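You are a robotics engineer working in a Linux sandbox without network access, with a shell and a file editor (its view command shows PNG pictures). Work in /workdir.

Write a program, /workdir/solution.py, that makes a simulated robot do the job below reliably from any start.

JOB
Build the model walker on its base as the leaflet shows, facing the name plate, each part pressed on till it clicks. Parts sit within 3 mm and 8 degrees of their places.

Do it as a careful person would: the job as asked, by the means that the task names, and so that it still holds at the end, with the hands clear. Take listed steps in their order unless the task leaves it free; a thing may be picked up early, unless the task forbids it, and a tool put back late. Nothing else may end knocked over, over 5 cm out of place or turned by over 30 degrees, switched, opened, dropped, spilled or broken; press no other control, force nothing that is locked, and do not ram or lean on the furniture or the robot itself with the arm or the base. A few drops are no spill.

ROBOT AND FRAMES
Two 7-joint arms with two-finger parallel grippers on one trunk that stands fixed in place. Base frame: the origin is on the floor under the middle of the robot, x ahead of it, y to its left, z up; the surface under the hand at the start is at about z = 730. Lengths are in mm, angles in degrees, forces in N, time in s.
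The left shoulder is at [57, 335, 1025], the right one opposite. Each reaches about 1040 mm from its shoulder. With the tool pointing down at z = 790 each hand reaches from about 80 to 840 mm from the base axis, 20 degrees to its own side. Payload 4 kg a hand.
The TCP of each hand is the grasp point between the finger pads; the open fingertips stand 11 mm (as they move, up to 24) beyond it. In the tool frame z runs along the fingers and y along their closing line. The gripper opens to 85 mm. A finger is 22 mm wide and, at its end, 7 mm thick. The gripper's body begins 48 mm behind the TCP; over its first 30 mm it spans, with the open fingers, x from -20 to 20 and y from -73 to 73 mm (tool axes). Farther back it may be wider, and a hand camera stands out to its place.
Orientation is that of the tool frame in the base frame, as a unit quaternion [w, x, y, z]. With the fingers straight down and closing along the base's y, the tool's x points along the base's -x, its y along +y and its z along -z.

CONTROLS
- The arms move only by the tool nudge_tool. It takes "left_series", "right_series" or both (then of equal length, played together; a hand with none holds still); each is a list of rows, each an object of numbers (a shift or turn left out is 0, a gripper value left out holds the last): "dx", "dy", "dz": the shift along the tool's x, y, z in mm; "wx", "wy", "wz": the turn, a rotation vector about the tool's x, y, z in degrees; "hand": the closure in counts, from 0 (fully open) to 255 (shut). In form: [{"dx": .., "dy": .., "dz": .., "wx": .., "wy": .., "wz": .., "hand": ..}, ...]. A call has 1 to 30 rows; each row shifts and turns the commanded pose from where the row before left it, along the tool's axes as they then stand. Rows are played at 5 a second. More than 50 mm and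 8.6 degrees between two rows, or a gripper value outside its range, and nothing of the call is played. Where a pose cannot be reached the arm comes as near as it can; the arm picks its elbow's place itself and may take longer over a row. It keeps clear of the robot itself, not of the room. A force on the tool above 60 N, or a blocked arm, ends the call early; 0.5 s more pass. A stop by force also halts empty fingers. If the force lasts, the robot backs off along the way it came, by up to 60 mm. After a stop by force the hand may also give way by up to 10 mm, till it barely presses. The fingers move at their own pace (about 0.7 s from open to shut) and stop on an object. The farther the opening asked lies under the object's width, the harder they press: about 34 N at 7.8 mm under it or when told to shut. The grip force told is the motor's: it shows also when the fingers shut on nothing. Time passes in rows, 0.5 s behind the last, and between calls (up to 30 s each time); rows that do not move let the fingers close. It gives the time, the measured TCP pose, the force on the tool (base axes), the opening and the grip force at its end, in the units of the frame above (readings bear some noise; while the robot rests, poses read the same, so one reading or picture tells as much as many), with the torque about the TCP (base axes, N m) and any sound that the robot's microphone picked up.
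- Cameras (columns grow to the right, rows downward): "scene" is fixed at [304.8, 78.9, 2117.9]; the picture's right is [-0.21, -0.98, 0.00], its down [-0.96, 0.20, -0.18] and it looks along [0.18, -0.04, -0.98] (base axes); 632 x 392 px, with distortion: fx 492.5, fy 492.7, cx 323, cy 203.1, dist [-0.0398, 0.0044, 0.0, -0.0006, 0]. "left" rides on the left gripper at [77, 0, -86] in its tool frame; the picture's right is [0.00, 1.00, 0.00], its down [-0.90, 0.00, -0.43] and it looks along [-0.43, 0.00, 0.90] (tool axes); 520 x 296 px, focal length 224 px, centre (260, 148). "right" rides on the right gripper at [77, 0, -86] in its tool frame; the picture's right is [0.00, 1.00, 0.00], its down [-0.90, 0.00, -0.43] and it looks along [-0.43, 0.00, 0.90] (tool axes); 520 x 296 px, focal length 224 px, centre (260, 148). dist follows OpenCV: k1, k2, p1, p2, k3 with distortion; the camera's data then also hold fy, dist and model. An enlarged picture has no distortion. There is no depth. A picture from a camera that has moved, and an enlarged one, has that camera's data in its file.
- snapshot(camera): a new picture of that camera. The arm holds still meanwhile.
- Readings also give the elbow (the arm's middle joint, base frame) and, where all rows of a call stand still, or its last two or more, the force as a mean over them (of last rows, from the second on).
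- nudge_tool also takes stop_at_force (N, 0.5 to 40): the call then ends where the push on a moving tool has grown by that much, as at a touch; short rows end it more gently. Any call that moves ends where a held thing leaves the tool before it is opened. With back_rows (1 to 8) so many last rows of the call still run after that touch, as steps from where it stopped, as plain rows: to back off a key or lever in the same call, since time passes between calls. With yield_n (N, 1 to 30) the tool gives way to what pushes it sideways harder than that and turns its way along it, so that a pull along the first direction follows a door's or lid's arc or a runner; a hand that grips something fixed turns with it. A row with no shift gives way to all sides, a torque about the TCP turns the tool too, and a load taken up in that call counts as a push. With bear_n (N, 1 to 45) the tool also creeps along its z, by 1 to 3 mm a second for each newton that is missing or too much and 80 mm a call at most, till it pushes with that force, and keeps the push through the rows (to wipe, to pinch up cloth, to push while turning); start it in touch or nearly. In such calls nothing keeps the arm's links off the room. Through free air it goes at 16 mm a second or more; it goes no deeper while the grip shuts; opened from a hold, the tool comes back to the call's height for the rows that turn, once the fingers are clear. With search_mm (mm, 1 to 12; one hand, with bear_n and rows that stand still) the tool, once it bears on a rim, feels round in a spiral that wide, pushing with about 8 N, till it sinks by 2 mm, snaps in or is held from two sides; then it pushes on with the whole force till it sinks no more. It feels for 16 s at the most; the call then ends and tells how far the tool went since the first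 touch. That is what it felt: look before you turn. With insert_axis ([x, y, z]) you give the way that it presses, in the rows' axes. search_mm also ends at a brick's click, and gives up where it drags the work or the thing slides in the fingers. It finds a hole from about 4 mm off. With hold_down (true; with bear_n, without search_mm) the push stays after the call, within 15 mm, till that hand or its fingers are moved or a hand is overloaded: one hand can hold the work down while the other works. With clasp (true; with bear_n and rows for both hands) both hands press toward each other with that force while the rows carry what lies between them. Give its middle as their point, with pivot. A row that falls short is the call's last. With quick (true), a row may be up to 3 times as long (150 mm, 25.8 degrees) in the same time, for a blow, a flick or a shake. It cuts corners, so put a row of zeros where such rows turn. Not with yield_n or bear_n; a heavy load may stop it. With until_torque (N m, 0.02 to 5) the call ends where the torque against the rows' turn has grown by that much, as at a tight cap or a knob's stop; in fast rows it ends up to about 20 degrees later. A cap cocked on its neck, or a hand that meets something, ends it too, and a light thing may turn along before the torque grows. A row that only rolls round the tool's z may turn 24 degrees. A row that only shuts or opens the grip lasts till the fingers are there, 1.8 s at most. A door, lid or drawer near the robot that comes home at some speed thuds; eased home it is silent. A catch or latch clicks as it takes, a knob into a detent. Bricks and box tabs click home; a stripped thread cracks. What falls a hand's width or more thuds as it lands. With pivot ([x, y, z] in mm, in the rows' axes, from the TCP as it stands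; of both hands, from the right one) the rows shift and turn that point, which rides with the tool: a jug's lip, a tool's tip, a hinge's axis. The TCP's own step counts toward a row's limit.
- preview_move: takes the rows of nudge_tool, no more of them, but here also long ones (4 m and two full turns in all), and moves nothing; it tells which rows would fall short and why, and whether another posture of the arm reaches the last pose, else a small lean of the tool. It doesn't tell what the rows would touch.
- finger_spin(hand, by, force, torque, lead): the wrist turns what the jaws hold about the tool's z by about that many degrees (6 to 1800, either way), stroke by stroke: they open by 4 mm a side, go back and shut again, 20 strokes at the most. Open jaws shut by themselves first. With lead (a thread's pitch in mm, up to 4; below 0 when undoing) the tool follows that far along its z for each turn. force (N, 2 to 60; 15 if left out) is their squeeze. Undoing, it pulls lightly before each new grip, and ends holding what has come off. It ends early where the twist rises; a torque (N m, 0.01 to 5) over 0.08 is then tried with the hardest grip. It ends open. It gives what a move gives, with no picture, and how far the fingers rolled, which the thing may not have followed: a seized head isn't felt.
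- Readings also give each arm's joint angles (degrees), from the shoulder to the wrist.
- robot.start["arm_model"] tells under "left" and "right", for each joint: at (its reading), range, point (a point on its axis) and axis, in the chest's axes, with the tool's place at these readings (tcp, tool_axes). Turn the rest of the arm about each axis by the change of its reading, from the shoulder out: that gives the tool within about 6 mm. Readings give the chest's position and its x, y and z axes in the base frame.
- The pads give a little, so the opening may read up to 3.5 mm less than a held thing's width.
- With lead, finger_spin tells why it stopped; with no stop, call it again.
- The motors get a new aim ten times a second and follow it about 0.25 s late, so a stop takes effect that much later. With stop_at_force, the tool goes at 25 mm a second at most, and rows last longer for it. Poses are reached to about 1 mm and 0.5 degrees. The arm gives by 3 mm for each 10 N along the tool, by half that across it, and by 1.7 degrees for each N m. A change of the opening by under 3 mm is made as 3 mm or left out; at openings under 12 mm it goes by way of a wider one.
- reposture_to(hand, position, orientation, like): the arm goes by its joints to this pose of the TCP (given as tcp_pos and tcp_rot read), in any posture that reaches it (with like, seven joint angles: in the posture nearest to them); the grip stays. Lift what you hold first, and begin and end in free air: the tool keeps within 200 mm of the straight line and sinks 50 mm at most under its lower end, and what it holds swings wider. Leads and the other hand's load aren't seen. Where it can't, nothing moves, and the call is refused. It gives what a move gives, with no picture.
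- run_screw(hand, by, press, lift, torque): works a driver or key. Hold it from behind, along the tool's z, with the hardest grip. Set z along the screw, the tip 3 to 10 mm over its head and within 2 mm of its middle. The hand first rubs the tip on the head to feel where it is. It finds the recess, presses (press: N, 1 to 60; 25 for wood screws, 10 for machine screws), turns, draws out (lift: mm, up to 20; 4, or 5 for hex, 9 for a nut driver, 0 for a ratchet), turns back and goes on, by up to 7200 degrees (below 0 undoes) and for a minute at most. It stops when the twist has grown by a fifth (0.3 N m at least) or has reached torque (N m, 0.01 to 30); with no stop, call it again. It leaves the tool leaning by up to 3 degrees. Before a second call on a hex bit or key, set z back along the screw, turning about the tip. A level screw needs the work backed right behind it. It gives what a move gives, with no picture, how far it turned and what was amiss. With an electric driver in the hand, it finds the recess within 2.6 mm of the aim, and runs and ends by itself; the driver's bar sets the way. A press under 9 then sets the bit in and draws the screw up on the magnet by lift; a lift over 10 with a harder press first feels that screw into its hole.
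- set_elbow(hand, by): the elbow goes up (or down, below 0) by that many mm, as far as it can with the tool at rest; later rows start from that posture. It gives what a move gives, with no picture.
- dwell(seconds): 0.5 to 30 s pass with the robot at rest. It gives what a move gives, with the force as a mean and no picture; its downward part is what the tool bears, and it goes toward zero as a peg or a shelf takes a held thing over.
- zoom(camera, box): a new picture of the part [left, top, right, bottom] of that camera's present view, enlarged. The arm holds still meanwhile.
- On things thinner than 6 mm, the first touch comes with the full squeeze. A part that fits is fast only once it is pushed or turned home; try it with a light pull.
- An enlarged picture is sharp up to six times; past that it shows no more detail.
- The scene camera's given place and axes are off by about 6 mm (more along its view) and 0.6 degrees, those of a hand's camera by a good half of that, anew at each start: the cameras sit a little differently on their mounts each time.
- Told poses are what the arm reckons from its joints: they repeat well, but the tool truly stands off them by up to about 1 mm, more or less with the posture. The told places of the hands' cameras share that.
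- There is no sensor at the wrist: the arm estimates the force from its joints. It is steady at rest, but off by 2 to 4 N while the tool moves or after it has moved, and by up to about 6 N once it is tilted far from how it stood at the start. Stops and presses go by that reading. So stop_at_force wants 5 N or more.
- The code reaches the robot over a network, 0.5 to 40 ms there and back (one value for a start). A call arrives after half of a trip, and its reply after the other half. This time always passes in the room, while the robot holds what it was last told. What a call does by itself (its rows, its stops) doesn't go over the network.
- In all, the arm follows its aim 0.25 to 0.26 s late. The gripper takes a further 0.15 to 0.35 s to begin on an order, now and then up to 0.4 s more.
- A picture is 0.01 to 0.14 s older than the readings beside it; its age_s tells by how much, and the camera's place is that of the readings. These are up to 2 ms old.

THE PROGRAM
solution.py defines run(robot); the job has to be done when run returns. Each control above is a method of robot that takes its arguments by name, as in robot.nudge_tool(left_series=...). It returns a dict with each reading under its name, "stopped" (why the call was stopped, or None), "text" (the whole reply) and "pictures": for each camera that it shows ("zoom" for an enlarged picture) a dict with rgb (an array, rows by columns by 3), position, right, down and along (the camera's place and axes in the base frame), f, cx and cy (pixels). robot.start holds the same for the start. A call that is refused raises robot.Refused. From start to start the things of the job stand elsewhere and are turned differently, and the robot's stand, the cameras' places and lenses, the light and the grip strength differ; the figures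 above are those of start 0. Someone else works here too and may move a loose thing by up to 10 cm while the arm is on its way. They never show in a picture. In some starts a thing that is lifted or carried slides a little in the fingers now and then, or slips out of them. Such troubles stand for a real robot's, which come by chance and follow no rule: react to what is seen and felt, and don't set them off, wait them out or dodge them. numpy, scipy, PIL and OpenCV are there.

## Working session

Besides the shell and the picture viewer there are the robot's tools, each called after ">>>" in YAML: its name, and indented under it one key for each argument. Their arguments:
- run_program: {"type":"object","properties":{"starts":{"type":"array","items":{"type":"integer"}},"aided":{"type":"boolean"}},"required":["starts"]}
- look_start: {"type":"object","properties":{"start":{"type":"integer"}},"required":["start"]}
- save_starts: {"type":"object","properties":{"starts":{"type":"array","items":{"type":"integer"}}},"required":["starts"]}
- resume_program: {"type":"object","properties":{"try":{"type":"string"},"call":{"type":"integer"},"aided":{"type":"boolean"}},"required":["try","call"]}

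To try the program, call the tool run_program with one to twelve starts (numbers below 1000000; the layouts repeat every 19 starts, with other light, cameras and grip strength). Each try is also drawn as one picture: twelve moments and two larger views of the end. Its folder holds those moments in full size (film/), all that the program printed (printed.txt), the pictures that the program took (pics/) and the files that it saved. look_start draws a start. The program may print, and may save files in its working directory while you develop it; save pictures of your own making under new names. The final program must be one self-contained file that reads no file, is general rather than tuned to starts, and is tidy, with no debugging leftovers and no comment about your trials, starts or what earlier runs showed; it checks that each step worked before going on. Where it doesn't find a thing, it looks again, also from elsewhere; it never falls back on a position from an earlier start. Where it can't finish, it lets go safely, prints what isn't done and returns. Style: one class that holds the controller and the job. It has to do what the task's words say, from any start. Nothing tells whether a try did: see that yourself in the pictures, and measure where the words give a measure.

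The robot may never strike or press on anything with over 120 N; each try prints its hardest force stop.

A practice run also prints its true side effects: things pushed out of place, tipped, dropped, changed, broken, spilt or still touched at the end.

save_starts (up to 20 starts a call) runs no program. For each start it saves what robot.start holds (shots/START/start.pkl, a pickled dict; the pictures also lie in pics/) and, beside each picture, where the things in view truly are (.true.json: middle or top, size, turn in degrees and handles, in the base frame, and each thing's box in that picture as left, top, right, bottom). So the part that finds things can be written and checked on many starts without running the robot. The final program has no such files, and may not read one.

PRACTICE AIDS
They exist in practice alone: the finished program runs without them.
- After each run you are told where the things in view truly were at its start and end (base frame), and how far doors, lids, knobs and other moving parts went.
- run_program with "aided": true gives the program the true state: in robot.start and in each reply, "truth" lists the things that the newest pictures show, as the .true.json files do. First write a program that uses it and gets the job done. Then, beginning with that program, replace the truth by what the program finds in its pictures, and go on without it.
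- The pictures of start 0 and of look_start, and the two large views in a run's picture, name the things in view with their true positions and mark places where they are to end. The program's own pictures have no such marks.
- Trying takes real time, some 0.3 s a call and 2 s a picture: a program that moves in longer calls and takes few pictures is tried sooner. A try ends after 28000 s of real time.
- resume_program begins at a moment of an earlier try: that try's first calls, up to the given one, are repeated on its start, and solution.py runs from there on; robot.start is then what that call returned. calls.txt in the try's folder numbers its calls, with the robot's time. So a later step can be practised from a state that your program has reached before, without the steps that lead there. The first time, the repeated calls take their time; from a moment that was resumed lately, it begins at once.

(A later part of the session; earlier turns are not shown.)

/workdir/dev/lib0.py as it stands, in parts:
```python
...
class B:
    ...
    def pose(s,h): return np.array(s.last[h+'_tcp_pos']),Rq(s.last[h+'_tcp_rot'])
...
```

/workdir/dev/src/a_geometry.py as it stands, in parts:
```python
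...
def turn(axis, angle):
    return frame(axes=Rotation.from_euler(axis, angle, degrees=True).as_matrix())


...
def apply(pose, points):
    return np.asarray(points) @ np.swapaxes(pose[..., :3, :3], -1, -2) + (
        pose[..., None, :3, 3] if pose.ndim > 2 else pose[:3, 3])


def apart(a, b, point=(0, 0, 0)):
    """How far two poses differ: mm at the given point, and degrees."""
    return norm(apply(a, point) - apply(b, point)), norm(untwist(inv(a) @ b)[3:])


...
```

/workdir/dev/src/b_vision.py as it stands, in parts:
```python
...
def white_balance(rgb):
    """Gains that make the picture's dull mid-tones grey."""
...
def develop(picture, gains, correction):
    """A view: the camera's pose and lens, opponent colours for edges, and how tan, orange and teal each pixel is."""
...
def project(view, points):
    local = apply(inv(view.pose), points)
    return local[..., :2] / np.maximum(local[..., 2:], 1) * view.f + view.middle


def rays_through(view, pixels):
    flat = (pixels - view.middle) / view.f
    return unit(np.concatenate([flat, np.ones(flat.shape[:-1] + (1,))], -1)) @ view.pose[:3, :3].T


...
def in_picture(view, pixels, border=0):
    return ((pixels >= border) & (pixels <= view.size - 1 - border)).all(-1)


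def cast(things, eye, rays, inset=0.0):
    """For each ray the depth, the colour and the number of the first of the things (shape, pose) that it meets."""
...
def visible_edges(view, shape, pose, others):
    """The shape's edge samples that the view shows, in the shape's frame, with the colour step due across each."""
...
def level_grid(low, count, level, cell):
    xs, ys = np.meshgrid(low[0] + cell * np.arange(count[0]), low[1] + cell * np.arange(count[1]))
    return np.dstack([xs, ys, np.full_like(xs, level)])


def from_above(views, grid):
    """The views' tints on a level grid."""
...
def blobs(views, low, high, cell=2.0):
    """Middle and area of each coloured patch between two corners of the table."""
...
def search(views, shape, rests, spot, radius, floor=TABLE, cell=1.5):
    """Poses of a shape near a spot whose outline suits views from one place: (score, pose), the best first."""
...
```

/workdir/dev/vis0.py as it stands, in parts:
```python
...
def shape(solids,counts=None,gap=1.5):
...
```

>>> run_program:
  starts: [19,20,21,22,23,24,25,26,27,28]
  aided: true

```text
start 19: the program ran to its end; ended at 3 s after 3 calls; force stops 0; side effects: none; picture: runs/010_start19/film.png
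truly, at the start (base frame, mm): model base middle [583.0, 145.0, 741.0], turned 100.0 degrees; bent model leg middle [713.0, 110.0, 740.0], turned -125.0 degrees; straight model leg middle [730.0, -121.0, 740.0], turned -177.0 degrees; model hip block middle [814.0, -10.0, 742.0], turned -47.0 degrees; model torso middle [592.0, 3.0, 755.0], turned -148.0 degrees; claw arm middle [560.0, -95.0, 745.0], turned 132.0 degrees; lamp arm middle [438.0, 152.0, 742.0], turned 147.0 degrees; model head middle [681.0, -15.0, 740.0], turned 159.0 degrees; blue patch lead middle [504.0, 336.0, 733.0]; blue plug middle [596.0, 315.0, 736.0], turned -90.0 degrees; blue plug middle [596.0, 357.0, 736.0], turned -90.0 degrees; yellow patch lead middle [504.0, 428.0, 733.0]; yellow plug middle [596.0, 407.0, 736.0], turned -90.0 degrees; black piano key middle [527.0, -296.0, 744.0], turned -93.0 degrees; yellow plug middle [596.0, 449.0, 736.0], turned -90.0 degrees; a piano key middle [509.0, -348.0, 738.0], turned -92.0 degrees
truly, at the end (base frame, mm): model base middle [583.0, 145.0, 741.0], turned 100.0 degrees; bent model leg middle [713.0, 110.0, 740.0], turned -125.0 degrees; straight model leg middle [730.0, -121.0, 740.0], turned -177.0 degrees; model hip block middle [814.0, -10.0, 742.0], turned -47.0 degrees; model torso middle [592.0, 3.0, 755.0], turned -148.0 degrees; claw arm middle [560.0, -95.0, 745.0], turned 132.0 degrees; lamp arm middle [438.0, 152.0, 742.0], turned 147.0 degrees; model head middle [681.0, -15.0, 740.0], turned 159.0 degrees; f piano key middle [509.0, -504.0, 738.0], turned -92.0 degrees; d piano key middle [509.0, -400.0, 738.0], turned -89.0 degrees; high c piano key middle [509.0, -452.0, 738.0], turned -87.0 degrees; yellow patch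 lead middle [504.0, 428.0, 733.0]; a piano key middle [509.0, -348.0, 738.0], turned -92.0 degrees; low c piano key middle [509.0, -556.0, 738.0], turned -87.0 degrees; white patch lead middle [505.0, 521.0, 733.0]; blue patch lead middle [504.0, 336.0, 733.0]
[-92.4, 22.1, -92.4, 102.8, 22.4, 78.9, 175.3] [-92.0, 23.7, -93.6, 102.7, 23.7, 79.7, 173.6] None
[254.44089703 166.8183534 ] [597.16869432 392.        ] (389, 632, 3) 877.1 ['stopped', 'text', '1.70 times; it has an f, cx and cy of its own', 'truth', 'pictures']
[141.82845095  32.7421389 ] [459.89697683 326.68152801] (389, 632, 3) 679.6 ['stopped', 'text', '1.31 times; it has an f, cx and cy of its own', 'truth', 'pictures']

start 20: the program ran to its end; ended at 3 s after 3 calls; force stops 0; side effects: none; picture: runs/010_start20/film.png
truly, at the start (base frame, mm): model base middle [625.0, -17.0, 741.0], turned 69.0 degrees; bent model leg middle [748.0, 64.0, 740.0], turned 92.0 degrees; straight model leg middle [430.0, -87.0, 740.0], turned -144.0 degrees; model hip block middle [702.0, 162.0, 742.0], turned 150.0 degrees; model torso middle [579.0, -224.0, 755.0], turned 16.0 degrees; claw arm middle [474.0, -220.0, 745.0], turned 110.0 degrees; lamp arm middle [522.0, 182.0, 742.0], turned 103.0 degrees; model head middle [597.0, 174.0, 740.0], turned -168.0 degrees; black piano key middle [478.0, -346.0, 744.0], turned -93.0 degrees; blue patch lead middle [454.0, 286.0, 733.0]; blue plug middle [546.0, 265.0, 736.0], turned -90.0 degrees; black piano key middle [638.0, -331.0, 744.0], turned -93.0 degrees; a piano key middle [459.0, -398.0, 738.0], turned -92.0 degrees; black piano key middle [628.0, -373.0, 744.0], turned -86.0 degrees; blue plug middle [546.0, 307.0, 736.0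], turned -90.0 degrees; d piano key middle [459.0, -450.0, 738.0], turned -89.0 degrees
truly, at the end (base frame, mm): model base middle [625.0, -17.0, 741.0], turned 69.0 degrees; bent model leg middle [748.0, 64.0, 740.0], turned 92.0 degrees; straight model leg middle [430.0, -87.0, 740.0], turned -144.0 degrees; model hip block middle [702.0, 162.0, 742.0], turned 150.0 degrees; model torso middle [579.0, -224.0, 755.0], turned 16.0 degrees; claw arm middle [474.0, -220.0, 745.0], turned 110.0 degrees; lamp arm middle [522.0, 182.0, 742.0], turned 103.0 degrees; model head middle [597.0, 174.0, 740.0], turned -168.0 degrees; d piano key middle [459.0, -450.0, 738.0], turned -89.0 degrees; a piano key middle [459.0, -398.0, 738.0], turned -92.0 degrees; high c piano key middle [459.0, -502.0, 738.0], turned -87.0 degrees; white patch lead middle [454.0, 471.0, 733.0]; yellow patch lead middle [454.0, 378.0, 733.0]; f piano key middle [459.0, -554.0, 738.0], turned -92.0 degrees; black piano key middle [478.0, -346.0, 744.0], turned -93.0 degrees; low c piano key middle [459.0, -606.0, 738.0], turned -87.0 degrees
[-92.0, 22.2, -91.9, 102.7, 22.4, 78.9, 175.5] [-87.5, 35.4, -103.5, 102.9, 34.2, 86.9, 159.1] None
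[275.29455234  51.91463987] [474.58861417 278.07422318] (389, 632, 3) 663.9 ['stopped', 'text', '1.70 times; it has an f, cx and cy of its own', 'truth', 'pictures']
[128.05927588  83.19375629] [319.92361859 316.09716984] (389, 632, 3) 645.7 ['stopped', 'text', '1.65 times; it has an f, cx and cy of its own', 'truth', 'pictures']

start 21: the program ran to its end; ended at 3 s after 3 calls; force stops 0; side effects: none; picture: runs/010_start21/film.png
truly, at the start (base frame, mm): model base middle [691.0, 70.0, 741.0], turned 92.0 degrees; bent model leg middle [433.0, -26.0, 740.0], turned 173.0 degrees; straight model leg middle [685.0, 200.0, 740.0], turned 152.0 degrees; model hip block middle [731.0, 310.0, 742.0], turned 115.0 degrees; model torso middle [554.0, 144.0, 755.0], turned 52.0 degrees; claw arm middle [500.0, 276.0, 745.0], turned 76.0 degrees; lamp arm middle [516.0, 62.0, 742.0], turned -3.0 degrees; model head middle [421.0, 54.0, 740.0], turned 45.0 degrees; blue plug middle [546.0, 365.0, 736.0], turned -90.0 degrees; black piano key middle [477.0, -246.0, 744.0], turned -93.0 degrees; blue patch lead middle [454.0, 386.0, 733.0]; black piano key middle [637.0, -231.0, 744.0], turned -93.0 degrees; blue plug middle [546.0, 407.0, 736.0], turned -90.0 degrees; black piano key middle [627.0, -273.0, 744.0], turned -86.0 degrees; yellow plug middle [546.0, 457.0, 736.0], turned -90.0 degrees; a piano key middle [459.0, -298.0, 738.0], turned -92.0 degrees
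truly, at the end (base frame, mm): model base middle [691.0, 70.0, 741.0], turned 92.0 degrees; bent model leg middle [433.0, -26.0, 740.0], turned 173.0 degrees; straight model leg middle [685.0, 200.0, 740.0], turned 152.0 degrees; model hip block middle [731.0, 310.0, 742.0], turned 115.0 degrees; model torso middle [554.0, 144.0, 755.0], turned 52.0 degrees; claw arm middle [500.0, 276.0, 745.0], turned 76.0 degrees; lamp arm middle [516.0, 62.0, 742.0], turned -3.0 degrees; model head middle [421.0, 54.0, 740.0], turned 45.0 degrees; f piano key middle [459.0, -454.0, 738.0], turned -92.0 degrees; low c piano key middle [459.0, -506.0, 738.0], turned -87.0 degrees; high c piano key middle [459.0, -402.0, 738.0], turned -87.0 degrees; yellow patch lead middle [454.0, 478.0, 733.0]; blue patch lead middle [454.0, 386.0, 733.0]; d piano key middle [459.0, -350.0, 738.0], turned -89.0 degrees; white patch lead middle [455.0, 571.0, 733.0]; a piano key middle [459.0, -298.0, 738.0], turned -92.0 degrees
[-87.2, 36.0, -104.4, 103.0, 34.8, 87.4, 157.9] [-92.7, 22.0, -92.5, 102.9, 22.3, 78.6, 175.5] None
[326.82385101  54.79162619] [571.29945641 309.13935554] (389, 632, 3) 705.6 ['stopped', 'text', '1.50 times; it has an f, cx and cy of its own', 'truth', 'pictures']
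[153.71274245  80.61665711] [376.18170061 347.52604936] (389, 632, 3) 678.6 ['stopped', 'text', '1.45 times; it has an f, cx and cy of its own', 'truth', 'pictures']

start 22: the program ran to its end; ended at 3 s after 3 calls; force stops 0; side effects: none; picture: runs/010_start22/film.png
truly, at the start (base frame, mm): model base middle [606.0, 84.0, 741.0], turned 73.0 degrees; bent model leg middle [653.0, -193.0, 740.0], turned 75.0 degrees; straight model leg middle [749.0, 110.0, 740.0], turned -125.0 degrees; model hip block middle [406.0, -38.0, 742.0], turned 148.0 degrees; model torso middle [518.0, -72.0, 755.0], turned -15.0 degrees; claw arm middle [623.0, -82.0, 745.0], turned 168.0 degrees; lamp arm middle [727.0, -25.0, 742.0], turned -95.0 degrees; model head middle [433.0, -191.0, 740.0], turned 35.0 degrees; blue plug middle [546.0, 307.0, 736.0], turned -90.0 degrees; blue plug middle [546.0, 265.0, 736.0], turned -90.0 degrees; blue patch lead middle [454.0, 286.0, 733.0]; yellow plug middle [546.0, 357.0, 736.0], turned -90.0 degrees; black piano key middle [478.0, -346.0, 744.0], turned -93.0 degrees; yellow patch lead middle [454.0, 378.0, 733.0]; yellow plug middle [546.0, 399.0, 736.0], turned -90.0 degrees; black piano key middle [638.0, -331.0, 744.0], turned -93.0 degrees
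truly, at the end (base frame, mm): model base middle [606.0, 84.0, 741.0], turned 73.0 degrees; bent model leg middle [653.0, -193.0, 740.0], turned 75.0 degrees; straight model leg middle [749.0, 110.0, 740.0], turned -125.0 degrees; model hip block middle [406.0, -38.0, 742.0], turned 148.0 degrees; model torso middle [518.0, -72.0, 755.0], turned -15.0 degrees; claw arm middle [623.0, -82.0, 745.0], turned 168.0 degrees; lamp arm middle [727.0, -25.0, 742.0], turned -95.0 degrees; model head middle [433.0, -191.0, 740.0], turned 35.0 degrees; d piano key middle [459.0, -450.0, 738.0], turned -89.0 degrees; a piano key middle [459.0, -398.0, 738.0], turned -92.0 degrees; high c piano key middle [459.0, -502.0, 738.0], turned -87.0 degrees; white patch lead middle [454.0, 471.0, 733.0]; yellow patch lead middle [454.0, 378.0, 733.0]; f piano key middle [459.0, -554.0, 738.0], turned -92.0 degrees; black piano key middle [478.0, -346.0, 744.0], turned -93.0 degrees; low c piano key middle [459.0, -606.0, 738.0], turned -87.0 degrees
[-87.7, 35.2, -103.6, 102.9, 34.1, 86.8, 159.1] [-92.9, 22.4, -93.1, 102.9, 22.7, 79.1, 175.1] None
[192.72741268  67.33527795] [505.60847989 342.6383974 ] (389, 632, 3) 726.4 ['stopped', 'text', '1.41 times; it has an f, cx and cy of its own', 'truth', 'pictures']
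[ 38.48887787 180.68339199] [392.49911208 392.        ] (389, 632, 3) 909.9 ['stopped', 'text', '1.76 times; it has an f, cx and cy of its own', 'truth', 'pictures']

start 23: the program ran to its end; ended at 3 s after 3 calls; force stops 0; side effects: none; picture: runs/010_start23/film.png
truly, at the start (base frame, mm): model base middle [446.0, -52.0, 741.0], turned 76.0 degrees; bent model leg middle [488.0, 139.0, 740.0], turned -23.0 degrees; straight model leg middle [696.0, 150.0, 740.0], turned -139.0 degrees; model hip block middle [588.0, -121.0, 742.0], turned 106.0 degrees; model torso middle [664.0, -35.0, 755.0], turned 103.0 degrees; claw arm middle [710.0, 57.0, 745.0], turned 167.0 degrees; lamp arm middle [510.0, 318.0, 742.0], turned -172.0 degrees; model head middle [609.0, 121.0, 740.0], turned 142.0 degrees; blue plug middle [546.0, 415.0, 736.0], turned -90.0 degrees; black piano key middle [477.0, -196.0, 744.0], turned -93.0 degrees; blue plug middle [546.0, 457.0, 736.0], turned -90.0 degrees; black piano key middle [637.0, -181.0, 744.0], turned -93.0 degrees; blue patch lead middle [454.0, 436.0, 733.0]; black piano key middle [627.0, -223.0, 744.0], turned -86.0 degrees; a piano key middle [459.0, -248.0, 738.0], turned -92.0 degrees; yellow plug middle [546.0, 507.0, 736.0], turned -90.0 degrees
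truly, at the end (base frame, mm): model base middle [446.0, -52.0, 741.0], turned 76.0 degrees; bent model leg middle [488.0, 139.0, 740.0], turned -23.0 degrees; straight model leg middle [696.0, 150.0, 740.0], turned -139.0 degrees; model hip block middle [588.0, -121.0, 742.0], turned 106.0 degrees; model torso middle [664.0, -35.0, 755.0], turned 103.0 degrees; claw arm middle [710.0, 57.0, 745.0], turned 167.0 degrees; lamp arm middle [510.0, 318.0, 742.0], turned -172.0 degrees; model head middle [609.0, 121.0, 740.0], turned 142.0 degrees; low c piano key middle [459.0, -456.0, 738.0], turned -87.0 degrees; f piano key middle [459.0, -404.0, 738.0], turned -92.0 degrees; blue patch lead middle [454.0, 436.0, 733.0]; yellow patch lead middle [454.0, 528.0, 733.0]; high c piano key middle [459.0, -352.0, 738.0], turned -87.0 degrees; d piano key middle [459.0, -300.0, 738.0], turned -89.0 degrees; blue plug middle [546.0, 457.0, 736.0], turned -90.0 degrees; blue plug middle [546.0, 415.0, 736.0], turned -90.0 degrees
[50.8, -0.3, 74.9, 106.0, 0.1, 74.0, -155.8] [-92.7, 22.2, -92.6, 102.7, 22.3, 79.0, 175.6] None
[346.13567858 100.64987084] [523.97681463 315.25013421] (389, 632, 3) 647.0 ['stopped', 'text', '1.78 times; it has an f, cx and cy of its own', 'truth', 'pictures']
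[206.59401742  68.26160335] [391.65279594 273.39700558] (389, 632, 3) 684.1 ['stopped', 'text', '1.89 times; it has an f, cx and cy of its own', 'truth', 'pictures']

start 24: the program ran to its end; ended at 3 s after 3 calls; force stops 0; side effects: none; picture: runs/010_start24/film.png
truly, at the start (base frame, mm): model base middle [674.0, -19.0, 741.0], turned -175.0 degrees; bent model leg middle [640.0, -158.0, 740.0], turned -15.0 degrees; straight model leg middle [618.0, 145.0, 740.0], turned 99.0 degrees; model hip block middle [530.0, -47.0, 742.0], turned -132.0 degrees; model torso middle [500.0, -138.0, 755.0], turned 36.0 degrees; claw arm middle [529.0, 68.0, 745.0], turned -121.0 degrees; lamp arm middle [432.0, 35.0, 742.0], turned 149.0 degrees; model head middle [509.0, 178.0, 740.0], turned -21.0 degrees; black piano key middle [477.0, -346.0, 744.0], turned -93.0 degrees; black piano key middle [637.0, -331.0, 744.0], turned -93.0 degrees; black piano key middle [627.0, -373.0, 744.0], turned -86.0 degrees; a piano key middle [459.0, -398.0, 738.0], turned -92.0 degrees; black piano key middle [637.0, -419.0, 744.0], turned -88.0 degrees; blue plug middle [546.0, 265.0, 736.0], turned -90.0 degrees; d piano key middle [459.0, -450.0, 738.0], turned -89.0 degrees; blue patch lead middle [454.0, 286.0, 733.0]
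truly, at the end (base frame, mm): model base middle [674.0, -19.0, 741.0], turned -175.0 degrees; bent model leg middle [640.0, -158.0, 740.0], turned -15.0 degrees; straight model leg middle [618.0, 145.0, 740.0], turned 99.0 degrees; model hip block middle [530.0, -47.0, 742.0], turned -132.0 degrees; model torso middle [500.0, -138.0, 755.0], turned 36.0 degrees; claw arm middle [529.0, 68.0, 745.0], turned -121.0 degrees; lamp arm middle [432.0, 35.0, 742.0], turned 149.0 degrees; model head middle [509.0, 178.0, 740.0], turned -21.0 degrees; d piano key middle [459.0, -450.0, 738.0], turned -89.0 degrees; a piano key middle [459.0, -398.0, 738.0], turned -92.0 degrees; high c piano key middle [459.0, -502.0, 738.0], turned -87.0 degrees; white patch lead middle [455.0, 471.0, 733.0]; f piano key middle [459.0, -554.0, 738.0], turned -92.0 degrees; yellow patch lead middle [454.0, 378.0, 733.0]; black piano key middle [477.0, -346.0, 744.0], turned -93.0 degrees; low c piano key middle [459.0, -606.0, 738.0], turned -87.0 degrees
[-92.4, 22.2, -92.3, 102.7, 22.5, 78.9, 175.5] [-87.5, 35.3, -103.7, 103.0, 34.2, 86.8, 159.0] None
[251.69626748  55.70306294] [483.45072627 281.4704676 ] (389, 632, 3) 693.5 ['stopped', 'text', '1.71 times; it has an f, cx and cy of its own', 'truth', 'pictures']
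[105.83180225 104.24028358] [334.56544183 359.61318344] (389, 632, 3) 611.7 ['stopped', 'text', '1.50 times; it has an f, cx and cy of its own', 'truth', 'pictures']

start 25: the program ran to its end; ended at 4 s after 3 calls; force stops 0; side effects: none; picture: runs/010_start25/film.png
truly, at the start (base frame, mm): model base middle [610.0, 111.0, 741.0], turned -99.0 degrees; bent model leg middle [457.0, 46.0, 740.0], turned -28.0 degrees; straight model leg middle [728.0, 117.0, 740.0], turned -103.0 degrees; model hip block middle [487.0, 159.0, 742.0], turned 124.0 degrees; model torso middle [640.0, -111.0, 755.0], turned -179.0 degrees; claw arm middle [487.0, 249.0, 745.0], turned -109.0 degrees; lamp arm middle [615.0, 280.0, 742.0], turned -130.0 degrees; model head middle [739.0, 296.0, 740.0], turned -67.0 degrees; blue plug middle [546.0, 365.0, 736.0], turned -90.0 degrees; blue plug middle [546.0, 407.0, 736.0], turned -90.0 degrees; blue patch lead middle [454.0, 386.0, 733.0]; yellow plug middle [546.0, 457.0, 736.0], turned -90.0 degrees; yellow patch lead middle [454.0, 478.0, 733.0]; yellow plug middle [546.0, 499.0, 736.0], turned -90.0 degrees; white plug middle [546.0, 549.0, 736.0], turned -90.0 degrees; white patch lead middle [454.0, 571.0, 733.0]
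truly, at the end (base frame, mm): model base middle [610.0, 111.0, 741.0], turned -99.0 degrees; bent model leg middle [457.0, 46.0, 740.0], turned -28.0 degrees; straight model leg middle [728.0, 117.0, 740.0], turned -103.0 degrees; model hip block middle [487.0, 159.0, 742.0], turned 124.0 degrees; model torso middle [640.0, -111.0, 755.0], turned -179.0 degrees; claw arm middle [487.0, 249.0, 745.0], turned -109.0 degrees; lamp arm middle [615.0, 280.0, 742.0], turned -130.0 degrees; model head middle [739.0, 296.0, 740.0], turned -67.0 degrees; f piano key middle [459.0, -454.0, 738.0], turned -92.0 degrees; low c piano key middle [459.0, -506.0, 738.0], turned -87.0 degrees; high c piano key middle [459.0, -402.0, 738.0], turned -87.0 degrees; yellow patch lead middle [454.0, 478.0, 733.0]; blue patch lead middle [454.0, 386.0, 733.0]; d piano key middle [459.0, -350.0, 738.0], turned -89.0 degrees; white patch lead middle [454.0, 571.0, 733.0]; a piano key middle [459.0, -298.0, 738.0], turned -92.0 degrees
[-87.1, 35.1, -103.1, 102.6, 34.1, 87.0, 159.1] [-92.4, 22.2, -92.1, 103.0, 22.5, 78.7, 175.5] None
[302.95473518  42.71934565] [577.73255686 321.02436177] (389, 632, 3) 636.5 ['stopped', 'text', '1.37 times; it has an f, cx and cy of its own', 'truth', 'pictures']
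[125.23233361  89.56395788] [387.84174347 392.        ] (389, 632, 3) 588.8 ['stopped', 'text', '1.27 times; it has an f, cx and cy of its own', 'truth', 'pictures']

start 26: the program ran to its end; ended at 3 s after 3 calls; force stops 0; side effects: none; picture: runs/010_start26/film.png
truly, at the start (base frame, mm): model base middle [578.0, 2.0, 741.0], turned -77.0 degrees; bent model leg middle [567.0, -161.0, 740.0], turned 6.0 degrees; straight model leg middle [715.0, 136.0, 740.0], turned -65.0 degrees; model hip block middle [623.0, 220.0, 742.0], turned -156.0 degrees; model torso middle [702.0, -141.0, 755.0], turned -60.0 degrees; claw arm middle [432.0, -1.0, 745.0], turned 61.0 degrees; lamp arm middle [432.0, 153.0, 742.0], turned 63.0 degrees; model head middle [431.0, -84.0, 740.0], turned 75.0 degrees; blue patch lead middle [454.0, 286.0, 733.0]; blue plug middle [546.0, 265.0, 736.0], turned -90.0 degrees; black piano key middle [477.0, -346.0, 744.0], turned -93.0 degrees; blue plug middle [546.0, 307.0, 736.0], turned -90.0 degrees; yellow plug middle [546.0, 357.0, 736.0], turned -90.0 degrees; yellow patch lead middle [454.0, 378.0, 733.0]; black piano key middle [637.0, -331.0, 744.0], turned -93.0 degrees; yellow plug middle [546.0, 399.0, 736.0], turned -90.0 degrees
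truly, at the end (base frame, mm): model base middle [578.0, 2.0, 741.0], turned -77.0 degrees; bent model leg middle [567.0, -161.0, 740.0], turned 6.0 degrees; straight model leg middle [715.0, 136.0, 740.0], turned -65.0 degrees; model hip block middle [623.0, 220.0, 742.0], turned -156.0 degrees; model torso middle [702.0, -141.0, 755.0], turned -60.0 degrees; claw arm middle [432.0, -1.0, 745.0], turned 61.0 degrees; lamp arm middle [432.0, 153.0, 742.0], turned 63.0 degrees; model head middle [431.0, -84.0, 740.0], turned 75.0 degrees; d piano key middle [459.0, -450.0, 738.0], turned -89.0 degrees; a piano key middle [459.0, -398.0, 738.0], turned -92.0 degrees; high c piano key middle [459.0, -502.0, 738.0], turned -87.0 degrees; white patch lead middle [455.0, 471.0, 733.0]; f piano key middle [459.0, -554.0, 738.0], turned -92.0 degrees; yellow patch lead middle [454.0, 378.0, 733.0]; black piano key middle [477.0, -346.0, 744.0], turned -93.0 degrees; low c piano key middle [459.0, -606.0, 738.0], turned -87.0 degrees
[-88.6, 33.1, -102.0, 103.0, 32.3, 85.3, 161.6] [-92.8, 22.2, -92.6, 102.8, 22.4, 78.9, 175.6] None
[311.27366807  80.22070423] [528.60699634 336.79125624] (389, 632, 3) 632.2 ['stopped', 'text', '1.50 times; it has an f, cx and cy of its own', 'truth', 'pictures']
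[149.53645322  38.17333033] [373.2283996 284.4756535] (389, 632, 3) 659.6 ['stopped', 'text', '1.57 times; it has an f, cx and cy of its own', 'truth', 'pictures']

start 27: the program ran to its end; ended at 3 s after 3 calls; force stops 0; side effects: none; picture: runs/010_start27/film.png
truly, at the start (base frame, mm): model base middle [591.0, 95.0, 741.0], turned -57.0 degrees; bent model leg middle [534.0, -61.0, 740.0], turned 160.0 degrees; straight model leg middle [748.0, 213.0, 740.0], turned 61.0 degrees; model hip block middle [418.0, -158.0, 742.0], turned -103.0 degrees; model torso middle [731.0, -173.0, 755.0], turned -57.0 degrees; claw arm middle [627.0, -238.0, 745.0], turned -125.0 degrees; lamp arm middle [753.0, 59.0, 742.0], turned -35.0 degrees; model head middle [449.0, 21.0, 740.0], turned 157.0 degrees; blue plug middle [546.0, 265.0, 736.0], turned -90.0 degrees; blue patch lead middle [454.0, 286.0, 733.0]; blue plug middle [546.0, 307.0, 736.0], turned -90.0 degrees; black piano key middle [477.0, -346.0, 744.0], turned -93.0 degrees; black piano key middle [637.0, -331.0, 744.0], turned -93.0 degrees; yellow plug middle [546.0, 357.0, 736.0], turned -90.0 degrees; yellow patch lead middle [454.0, 378.0, 733.0]; black piano key middle [627.0, -373.0, 744.0], turned -86.0 degrees
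truly, at the end (base frame, mm): model base middle [591.0, 95.0, 741.0], turned -57.0 degrees; bent model leg middle [534.0, -61.0, 740.0], turned 160.0 degrees; straight model leg middle [748.0, 213.0, 740.0], turned 61.0 degrees; model hip block middle [418.0, -158.0, 742.0], turned -103.0 degrees; model torso middle [731.0, -173.0, 755.0], turned -57.0 degrees; claw arm middle [627.0, -238.0, 745.0], turned -125.0 degrees; lamp arm middle [753.0, 59.0, 742.0], turned -35.0 degrees; model head middle [449.0, 21.0, 740.0], turned 157.0 degrees; d piano key middle [459.0, -450.0, 738.0], turned -89.0 degrees; a piano key middle [459.0, -398.0, 738.0], turned -92.0 degrees; high c piano key middle [459.0, -502.0, 738.0], turned -87.0 degrees; white patch lead middle [455.0, 471.0, 733.0]; f piano key middle [459.0, -554.0, 738.0], turned -92.0 degrees; yellow patch lead middle [454.0, 378.0, 733.0]; black piano key middle [477.0, -346.0, 744.0], turned -93.0 degrees; low c piano key middle [459.0, -606.0, 738.0], turned -87.0 degrees
[-92.1, 23.9, -94.1, 102.9, 24.2, 79.8, 173.0] [-92.4, 22.1, -92.3, 102.9, 22.4, 78.8, 175.4] None
[257.90139778 141.54304239] [518.55101749 392.        ] (389, 632, 3) 794.2 ['stopped', 'text', '1.54 times; it has an f, cx and cy of its own', 'truth', 'pictures']
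[141.62123578  58.2869128 ] [391.32991155 296.33883229] (389, 632, 3) 840.4 ['stopped', 'text', '1.63 times; it has an f, cx and cy of its own', 'truth', 'pictures']

start 28: the program ran to its end; ended at 3 s after 3 calls; force stops 0; side effects: none; picture: runs/010_start28/film.png
truly, at the start (base frame, mm): model base middle [649.0, 1.0, 741.0], turned 89.0 degrees; bent model leg middle [478.0, -89.0, 740.0], turned 151.0 degrees; straight model leg middle [543.0, 177.0, 740.0], turned 171.0 degrees; model hip block middle [381.0, 189.0, 742.0], turned -94.0 degrees; model torso middle [693.0, -259.0, 755.0], turned 53.0 degrees; claw arm middle [432.0, -216.0, 745.0], turned 168.0 degrees; lamp arm middle [482.0, -4.0, 742.0], turned 170.0 degrees; model head middle [762.0, 163.0, 740.0], turned -136.0 degrees; black piano key middle [477.0, -346.0, 744.0], turned -93.0 degrees; black piano key middle [637.0, -331.0, 744.0], turned -93.0 degrees; black piano key middle [627.0, -373.0, 744.0], turned -86.0 degrees; a piano key middle [459.0, -398.0, 738.0], turned -92.0 degrees; blue plug middle [546.0, 265.0, 736.0], turned -90.0 degrees; black piano key middle [637.0, -419.0, 744.0], turned -88.0 degrees; d piano key middle [459.0, -450.0, 738.0], turned -89.0 degrees; blue patch lead middle [454.0, 286.0, 733.0]
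truly, at the end (base frame, mm): model base middle [649.0, 1.0, 741.0], turned 89.0 degrees; bent model leg middle [478.0, -89.0, 740.0], turned 151.0 degrees; straight model leg middle [543.0, 177.0, 740.0], turned 171.0 degrees; model hip block middle [381.0, 189.0, 742.0], turned -94.0 degrees; model torso middle [693.0, -259.0, 755.0], turned 53.0 degrees; claw arm middle [432.0, -216.0, 745.0], turned 168.0 degrees; lamp arm middle [482.0, -4.0, 742.0], turned 170.0 degrees; model head middle [762.0, 163.0, 740.0], turned -136.0 degrees; d piano key middle [459.0, -450.0, 738.0], turned -89.0 degrees; a piano key middle [459.0, -398.0, 738.0], turned -92.0 degrees; high c piano key middle [459.0, -502.0, 738.0], turned -87.0 degrees; white patch lead middle [455.0, 471.0, 733.0]; f piano key middle [459.0, -554.0, 738.0], turned -92.0 degrees; yellow patch lead middle [454.0, 378.0, 733.0]; black piano key middle [477.0, -346.0, 744.0], turned -93.0 degrees; low c piano key middle [459.0, -606.0, 738.0], turned -87.0 degrees
[-92.6, 22.1, -92.4, 102.7, 22.3, 79.0, 175.5] [-88.4, 32.9, -101.5, 102.8, 32.3, 85.2, 161.8] None
[243.09076862  57.28339544] [484.64892899 303.10781256] (389, 632, 3) 666.0 ['stopped', 'text', '1.57 times; it has an f, cx and cy of its own', 'truth', 'pictures']
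[ 91.01299659 111.96960358] [330.13670235 384.75409857] (389, 632, 3) 596.1 ['stopped', 'text', '1.40 times; it has an f, cx and cy of its own', 'truth', 'pictures']
```

```bash
cd /workdir/dev; cat > common.py <<'E'
import time,pickle,glob,json,sys,os
exec(''.join(open(f).read() for f in sorted(glob.glob('/workdir/dev/src/[a-z]_*.py'))))
np.set_printoptions(precision=2,suppress=True,linewidth=170)
TN=dict(zip(['model base','bent model leg','straight model leg','model hip block','model torso','claw arm','lamp arm','model head'],['base','bent leg','straight leg','hip','torso','claw arm','lamp arm','head']))
def truthposes(things,K):
    out={}
    for t in things:
        if t['name'] in TN:
            n=TN[t['name']]; T=turn('z',t['yaw']+(180 if t['tilt']>90 else 0))@turn('y',-t['tilt']); V=np.vstack([b.corners for b in K[n].bodies])
            T[:3,3]=np.array(t['centre'])-T[:3,:3]@((V.min(0)+V.max(0))/2); out[n]=T
    return out
def overlay(rgb,view,items,scale=1):
    im=cv2.resize((255*(rgb[...,::-1]/255.)**.75).astype('u1'),None,fx=scale,fy=scale,interpolation=cv2.INTER_CUBIC)
    for i,(sh,T) in enumerate(items):
        e=visible_edges(view,sh,T,[x for j,x in enumerate(items) if j!=i])
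        for p in project(view,apply(T,e.points)): cv2.circle(im,tuple((((p+.5)*scale-.5)*16).astype(int)),10,[(0,255,0),(255,255,0),(255,0,255)][i%3],-1,cv2.LINE_AA,4)
    return im
def tiles(T,out,c=3):
    h,w=max(t.shape[0] for t in T),max(t.shape[1] for t in T); T=[np.pad(t,((0,h-t.shape[0]),(0,w-t.shape[1]),(0,0))) for t in T]
    while len(T)%c: T.append(T[0]*0)
    cv2.imwrite(out,np.vstack([np.hstack(T[i:i+c]) for i in range(0,len(T),c)]))
E
cat > /tmp/t.py <<'E'
exec(open('/workdir/dev/common.py').read())
K=kit(); T=[]
for s in range(19,29):
    d=pickle.load(open(f'/workdir/runs/010_start{s}/survey.pkl','rb'))
    g=white_balance(d['start']['pictures']['scene']['rgb'])
    views=[develop(z['pictures']['zoom'],g,np.eye(4)) for z in d['zooms']]
    tp=truthposes(d['zooms'][0]['truth']+d['zooms'][1]['truth'],K)
    low,high=np.array([340,-400.]),np.array([880,420.]); t=time.time()
    B=blobs(views,low,high)
    grid=level_grid(low,((high-low)/2).astype(int),745,2); im=from_above(views,grid); T.append((np.clip(im[...,[2,0,1]],0,1)*255).astype('u1'))
    res=[]
    for spot,area in B:
        for n,p in K.items():
            if (n=='base')!=(area>6000): continue
            f=search(views,p,p.rests[:1],spot,14); res.append((f[0][0],n,f[0][1],spot,area))
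    print(s,g,len(B),round(time.time()-t,1))
    o=''
    for n in K:
        r=sorted([x for x in res if x[1]==n],key=lambda x:-x[0]); e=apart(r[0][2],tp[n],K[n].centre)
        o+=f' {n[:4]} {r[0][0]:.2f}/{r[1][0] if len(r)>1 else 0:.2f} d{e[0]:.0f} a{e[1]:.0f} |'
    print(o)
tiles(T,'/tmp/m.png',5)
E
python3 /tmp/t.py
```

```text
19 [0.93 0.99 1.09] 16 13.0
 base 0.94/0.00 d7 a0 | bent 0.87/0.76 d6 a5 | stra 0.95/0.83 d10 a3 | hip 0.88/0.83 d7 a3 | tors 0.96/0.80 d8 a2 | claw 0.89/0.67 d10 a2 | lamp 0.75/0.74 d6 a3 | head 0.89/0.87 d8 a1 |
20 [0.97 1.01 1.03] 13 11.2
 base 0.95/0.00 d10 a1 | bent 0.87/0.76 d9 a2 | stra 0.93/0.79 d11 a4 | hip 0.91/0.82 d9 a0 | tors 0.95/0.85 d10 a4 | claw 0.87/0.71 d9 a1 | lamp 0.85/0.73 d9 a3 | head 0.89/0.88 d10 a82 |
21 [0.99 1.   1.02] 16 11.3
 base 0.95/0.82 d6 a2 | bent 0.88/0.77 d6 a3 | stra 0.94/0.82 d7 a2 | hip 0.90/0.78 d8 a5 | tors 0.96/0.84 d6 a2 | claw 0.86/0.76 d7 a4 | lamp 0.88/0.76 d6 a3 | head 0.89/0.88 d6 a5 |
22 [0.96 1.   1.04] 14 9.4
 base 0.95/0.76 d9 a3 | bent 0.87/0.79 d12 a5 | stra 0.92/0.80 d9 a5 | hip 0.91/0.79 d11 a2 | tors 0.95/0.79 d10 a5 | claw 0.89/0.74 d11 a2 | lamp 0.88/0.74 d10 a5 | head 0.89/0.87 d12 a5 |
23 [0.93 1.   1.08] 12 8.0
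 base 0.95/0.36 d19 a4 | bent 0.87/0.79 d19 a3 | stra 0.95/0.82 d20 a1 | hip 0.89/0.81 d19 a4 | tors 0.95/0.81 d19 a3 | claw 0.85/0.67 d21 a3 | lamp 0.86/0.75 d20 a2 | head 0.87/0.87 d136 a12 |
24 [0.94 1.   1.06] 16 11.0
 base 0.95/0.83 d9 a5 | bent 0.85/0.75 d10 a5 | stra 0.93/0.80 d9 a1 | hip 0.88/0.80 d8 a2 | tors 0.95/0.78 d8 a4 | claw 0.89/0.68 d8 a1 | lamp 0.86/0.74 d7 a1 | head 0.88/0.86 d10 a1 |
25 [1.02 1.01 0.97] 16 11.6
 base 0.93/0.78 d2 a179 | bent 0.86/0.78 d1 a2 | stra 0.91/0.79 d2 a3 | hip 0.90/0.80 d2 a4 | tors 0.92/0.82 d4 a1 | claw 0.87/0.69 d4 a1 | lamp 0.86/0.74 d4 a0 | head 0.86/0.84 d290 a163 |
26 [0.97 1.   1.03] 16 12.7
 base 0.94/0.74 d9 a177 | bent 0.84/0.77 d8 a6 | stra 0.91/0.79 d11 a5 | hip 0.87/0.83 d10 a4 | tors 0.94/0.79 d16 a180 | claw 0.87/0.72 d10 a1 | lamp 0.85/0.76 d11 a3 | head 0.90/0.87 d9 a15 |
27 [0.96 1.   1.04] 13 10.0
 base 0.94/0.00 d9 a173 | bent 0.85/0.75 d8 a1 | stra 0.90/0.81 d11 a1 | hip 0.90/0.83 d9 a177 | tors 0.92/0.82 d13 a177 | claw 0.86/0.72 d11 a5 | lamp 0.86/0.75 d11 a5 | head 0.88/0.86 d9 a3 |
28 [0.99 1.02 1.  ] 16 11.5
 base 0.95/0.79 d11 a1 | bent 0.87/0.77 d11 a1 | stra 0.94/0.84 d8 a1 | hip 0.91/0.82 d8 a176 | tors 0.94/0.80 d16 a3 | claw 0.88/0.66 d12 a2 | lamp 0.86/0.74 d11 a0 | head 0.89/0.89 d9 a4 |
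```

View /tmp/m.png

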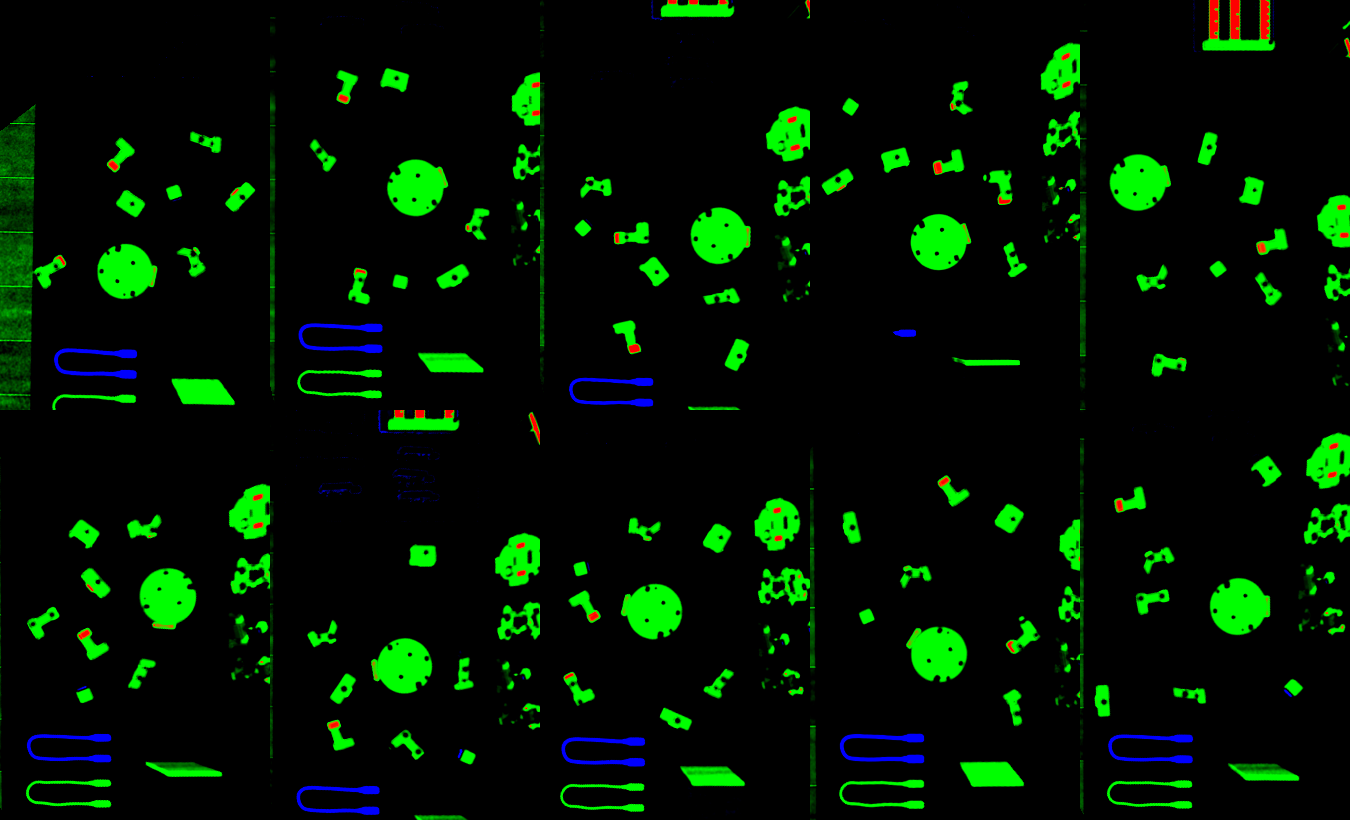

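```bash
cd /workdir/dev; cat > /tmp/t.py <<'E'
exec(open('/workdir/dev/common.py').read())
K=kit()
def stats(pics,g,tp,corr=np.eye(4),refine=True):
    acc={}
    for pic in pics:
        v=develop(pic,g,corr); rgb=cv2.GaussianBlur(pic['rgb'].astype('f4'),(0,0),.8)*g
        for n,T in tp.items():
            c=apply(T,K[n].centre)
            if not in_picture(v,project(v,c),20): continue
            f=search([v],K[n],K[n].rests[:1],c[:2],24); T=min(f,key=lambda x:apart(x[1],T)[1])[1]
            T,a=fit([v],K[n],T,ON_TABLE)
            H,W=rgb.shape[:2]; px=np.stack(np.meshgrid(np.arange(W),np.arange(H)),-1)
            col=cast([(K[n],T)],v.pose[:3,3],rays_through(v,px).reshape(-1,3))[1].reshape(H,W)
            for k in (TAN,SOIL,ORANGE,TEAL):
                m=cv2.erode((col==k).astype('u1'),np.ones((3,3)))>0
                acc.setdefault(k,[]).append(rgb[m])
    o=''
    for k,nm in((TAN,'tan'),(SOIL,'soil'),(ORANGE,'or'),(TEAL,'teal')):
        x=np.vstack(acc.get(k,[np.zeros((0,3))]))
        if len(x): o+=f' {nm} sat {np.percentile((x[:,0]-x[:,2])/(x.sum(1)+25),[10,90])} hue {np.percentile((x[:,0]-x[:,1])/(x[:,0]-x[:,2]),[5,50,95])}'
    return o
for s in range(19,29,2):
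    d=pickle.load(open(f'/workdir/runs/010_start{s}/survey.pkl','rb'))
    g=white_balance(d['start']['pictures']['scene']['rgb'])
    print(s,stats([z['pictures']['zoom'] for z in d['zooms']],g,truthposes(d['zooms'][0]['truth']+d['zooms'][1]['truth'],K)))
for s in (0,3,4,7,8,12):
    d=pickle.load(open(f'/workdir/shots/{s}/start.pkl','rb')); tp=truthposes(json.load(open(f'/workdir/shots/{s}/pics/000_scene.true.json'))['things'],K)
    for h in HANDS:
        g=white_balance(d['pictures'][h]['rgb']); print(s,h,g,stats([d['pictures'][h]],g,tp))
print(d['arm_model']['right'])
E
python3 /tmp/t.py 2>&1 | cut -c1-1300
```

```text
19  tan sat [0.13 0.16] hue [0.34 0.36 0.39] soil sat [0.14 0.18] hue [0.46 0.49 0.51] or sat [0.29 0.38] hue [0.65 0.68 0.7 ]
21  tan sat [0.13 0.16] hue [0.34 0.36 0.39] soil sat [0.15 0.18] hue [0.48 0.5  0.52] or sat [0.27 0.41] hue [0.65 0.68 0.71]
23  tan sat [0.12 0.15] hue [0.32 0.34 0.37] soil sat [0.14 0.18] hue [0.48 0.49 0.5 ] or sat [0.26 0.34] hue [0.66 0.68 0.72]
25  tan sat [0.13 0.15] hue [0.34 0.36 0.39] soil sat [0.14 0.18] hue [0.48 0.5  0.52] or sat [0.26 0.34] hue [0.68 0.7  0.73] teal sat [-0.16 -0.13] hue [0.7  0.71 0.78]
27  tan sat [0.13 0.16] hue [0.33 0.35 0.38] soil sat [0.14 0.18] hue [0.47 0.48 0.49] or sat [0.26 0.39] hue [0.65 0.68 0.71]
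0 left [0.98 0.99 1.03]  tan sat [0.13 0.18] hue [0.34 0.37 0.46] soil sat [0.17 0.2 ] hue [0.48 0.5  0.52] or sat [0.3  0.45] hue [0.63 0.66 0.7 ] teal sat [-0.21 -0.1 ] hue [0.78 0.8  0.9 ]
0 right [0.95 0.98 1.08]  tan sat [0.12 0.18] hue [0.24 0.36 0.39] soil sat [0.15 0.19] hue [0.47 0.49 0.51] or sat [0.28 0.46] hue [0.63 0.67 0.7 ]
3 left [0.97 1.   1.03]  tan sat [0.15 0.19] hue [0.37 0.39 0.43] soil sat [0.16 0.2 ] hue [0.5  0.51 0.53] or sat [0.03 0.46] hue [0.62 0.68 0.73]
3 right [0.95 1.02 1.03]  tan sat [0.14 0.17] hue [0.16 0.34 0.38] soil sat [0.17 0.2 ] hue [0.46 0.48 0.49] or sat [0.28 0.39] hue [0.49 0.66 0.7 ]
4 left [1.   1.01 0.99]  tan sat [0.03 0.18] hue [0.37 0.39 0.54] soil sat [0.16 0.2 ] hue [0.5  0.51 0.52] or sat [-0.01  0.29] hue [-1.38 -0.52  0.72]
4 right [0.96 1.01 1.05]  tan sat [0.12 0.17] hue [0.33 0.36 0.42] soil sat [0.15 0.18] hue [0.48 0.51 0.54] or sat [0.24 0.43] hue [0.63 0.68 0.74]
7 left [1.06 1.   0.95]  tan sat [0.15 0.18] hue [0.37 0.4  0.43] soil sat [0.17 0.2 ] hue [0.49 0.51 0.53] or sat [0.3  0.43] hue [0.66 0.69 0.71]
7 right [1.04 0.98 0.98]  tan sat [0.13 0.17] hue [0.36 0.39 0.43] soil sat [0.16 0.19] hue [0.5  0.52 0.54] or sat [0.28 0.41] hue [0.66 0.69 0.73]
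8 left [0.97 0.99 1.04]  tan sat [0.03 0.18] hue [0.34 0.38 0.57] soil sat [0.16 0.2 ] hue [0.49 0.51 0.53] or sat [0.02 0.21] hue [0.18 0.72 1.  ] teal sat [-0.09 -0.06] hue [0.63 0.7  0.89]
8 right [0.98 0.99 1.04]  tan sat [0.11 0.15] hue [0.32 0.37 0.4 ] soil sat [0.15 0.19] hue [0.48 0.49 0.52] or sat [0.01 0.35] hue [0.56 0.7  0.74]
12 left [1.17 0.99 0.88]  tan sat [0.15 0.17] hue [0.38 0.4  0.42] soil sat [-0.    0.17] hue [-2.55  0.5   2.37] or sat [0.35 0.41] hue [0.68 0.68 0.7 ]
12 right [1.04 1.02 0.94]  tan sat [0.16 0.19] hue [0.34 0.35 0.38] soil sat [0.03 0.2 ] hue [0.04 0.36 0.48] or sat [0.34 0.44] hue [0.63 0.66 0.69]
{'at': [5.33, 35.89, -35.69, 73.87, 20.56, 76.52, 139.45], 'range': [[-175.0, 175.0], [-126.0, 126.0], [-175.0, 175.0], [2.0, 145.0], [-175.0, 175.0], [-117.0, 117.0], [-175.0, 175.0]], 'point': [[60.0, -330.0, -128.4], [60.5, -335.4, 0.0], [183.9, -330.2, 170.4], [303.2, -313.9, 343.0], [453.9, -177.3, 296.8], [532.1, -110.3, 272.2], [532.0, -110.0, 104.7]], 'axis': [[0.0, 0.0, 1.0], [-0.0929, 0.9957, 0.0], [-0.5837, -0.0544, -0.8101], [-0.546, 0.7648, 0.342], [-0.7394, -0.6319, 0.2324], [-0.6496, 0.7603, 0.0005], [-0.0002, -0.0008, 1.0]], 'slides': [False, False, False, False, False, False, False], 'tcp': [532.0, -109.9, -37.3], 'tool_axes': [[-1.0, 0.0007, -0.0002], [0.0007, 1.0, 0.0008], [0.0002, 0.0008, -1.0]]}
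```

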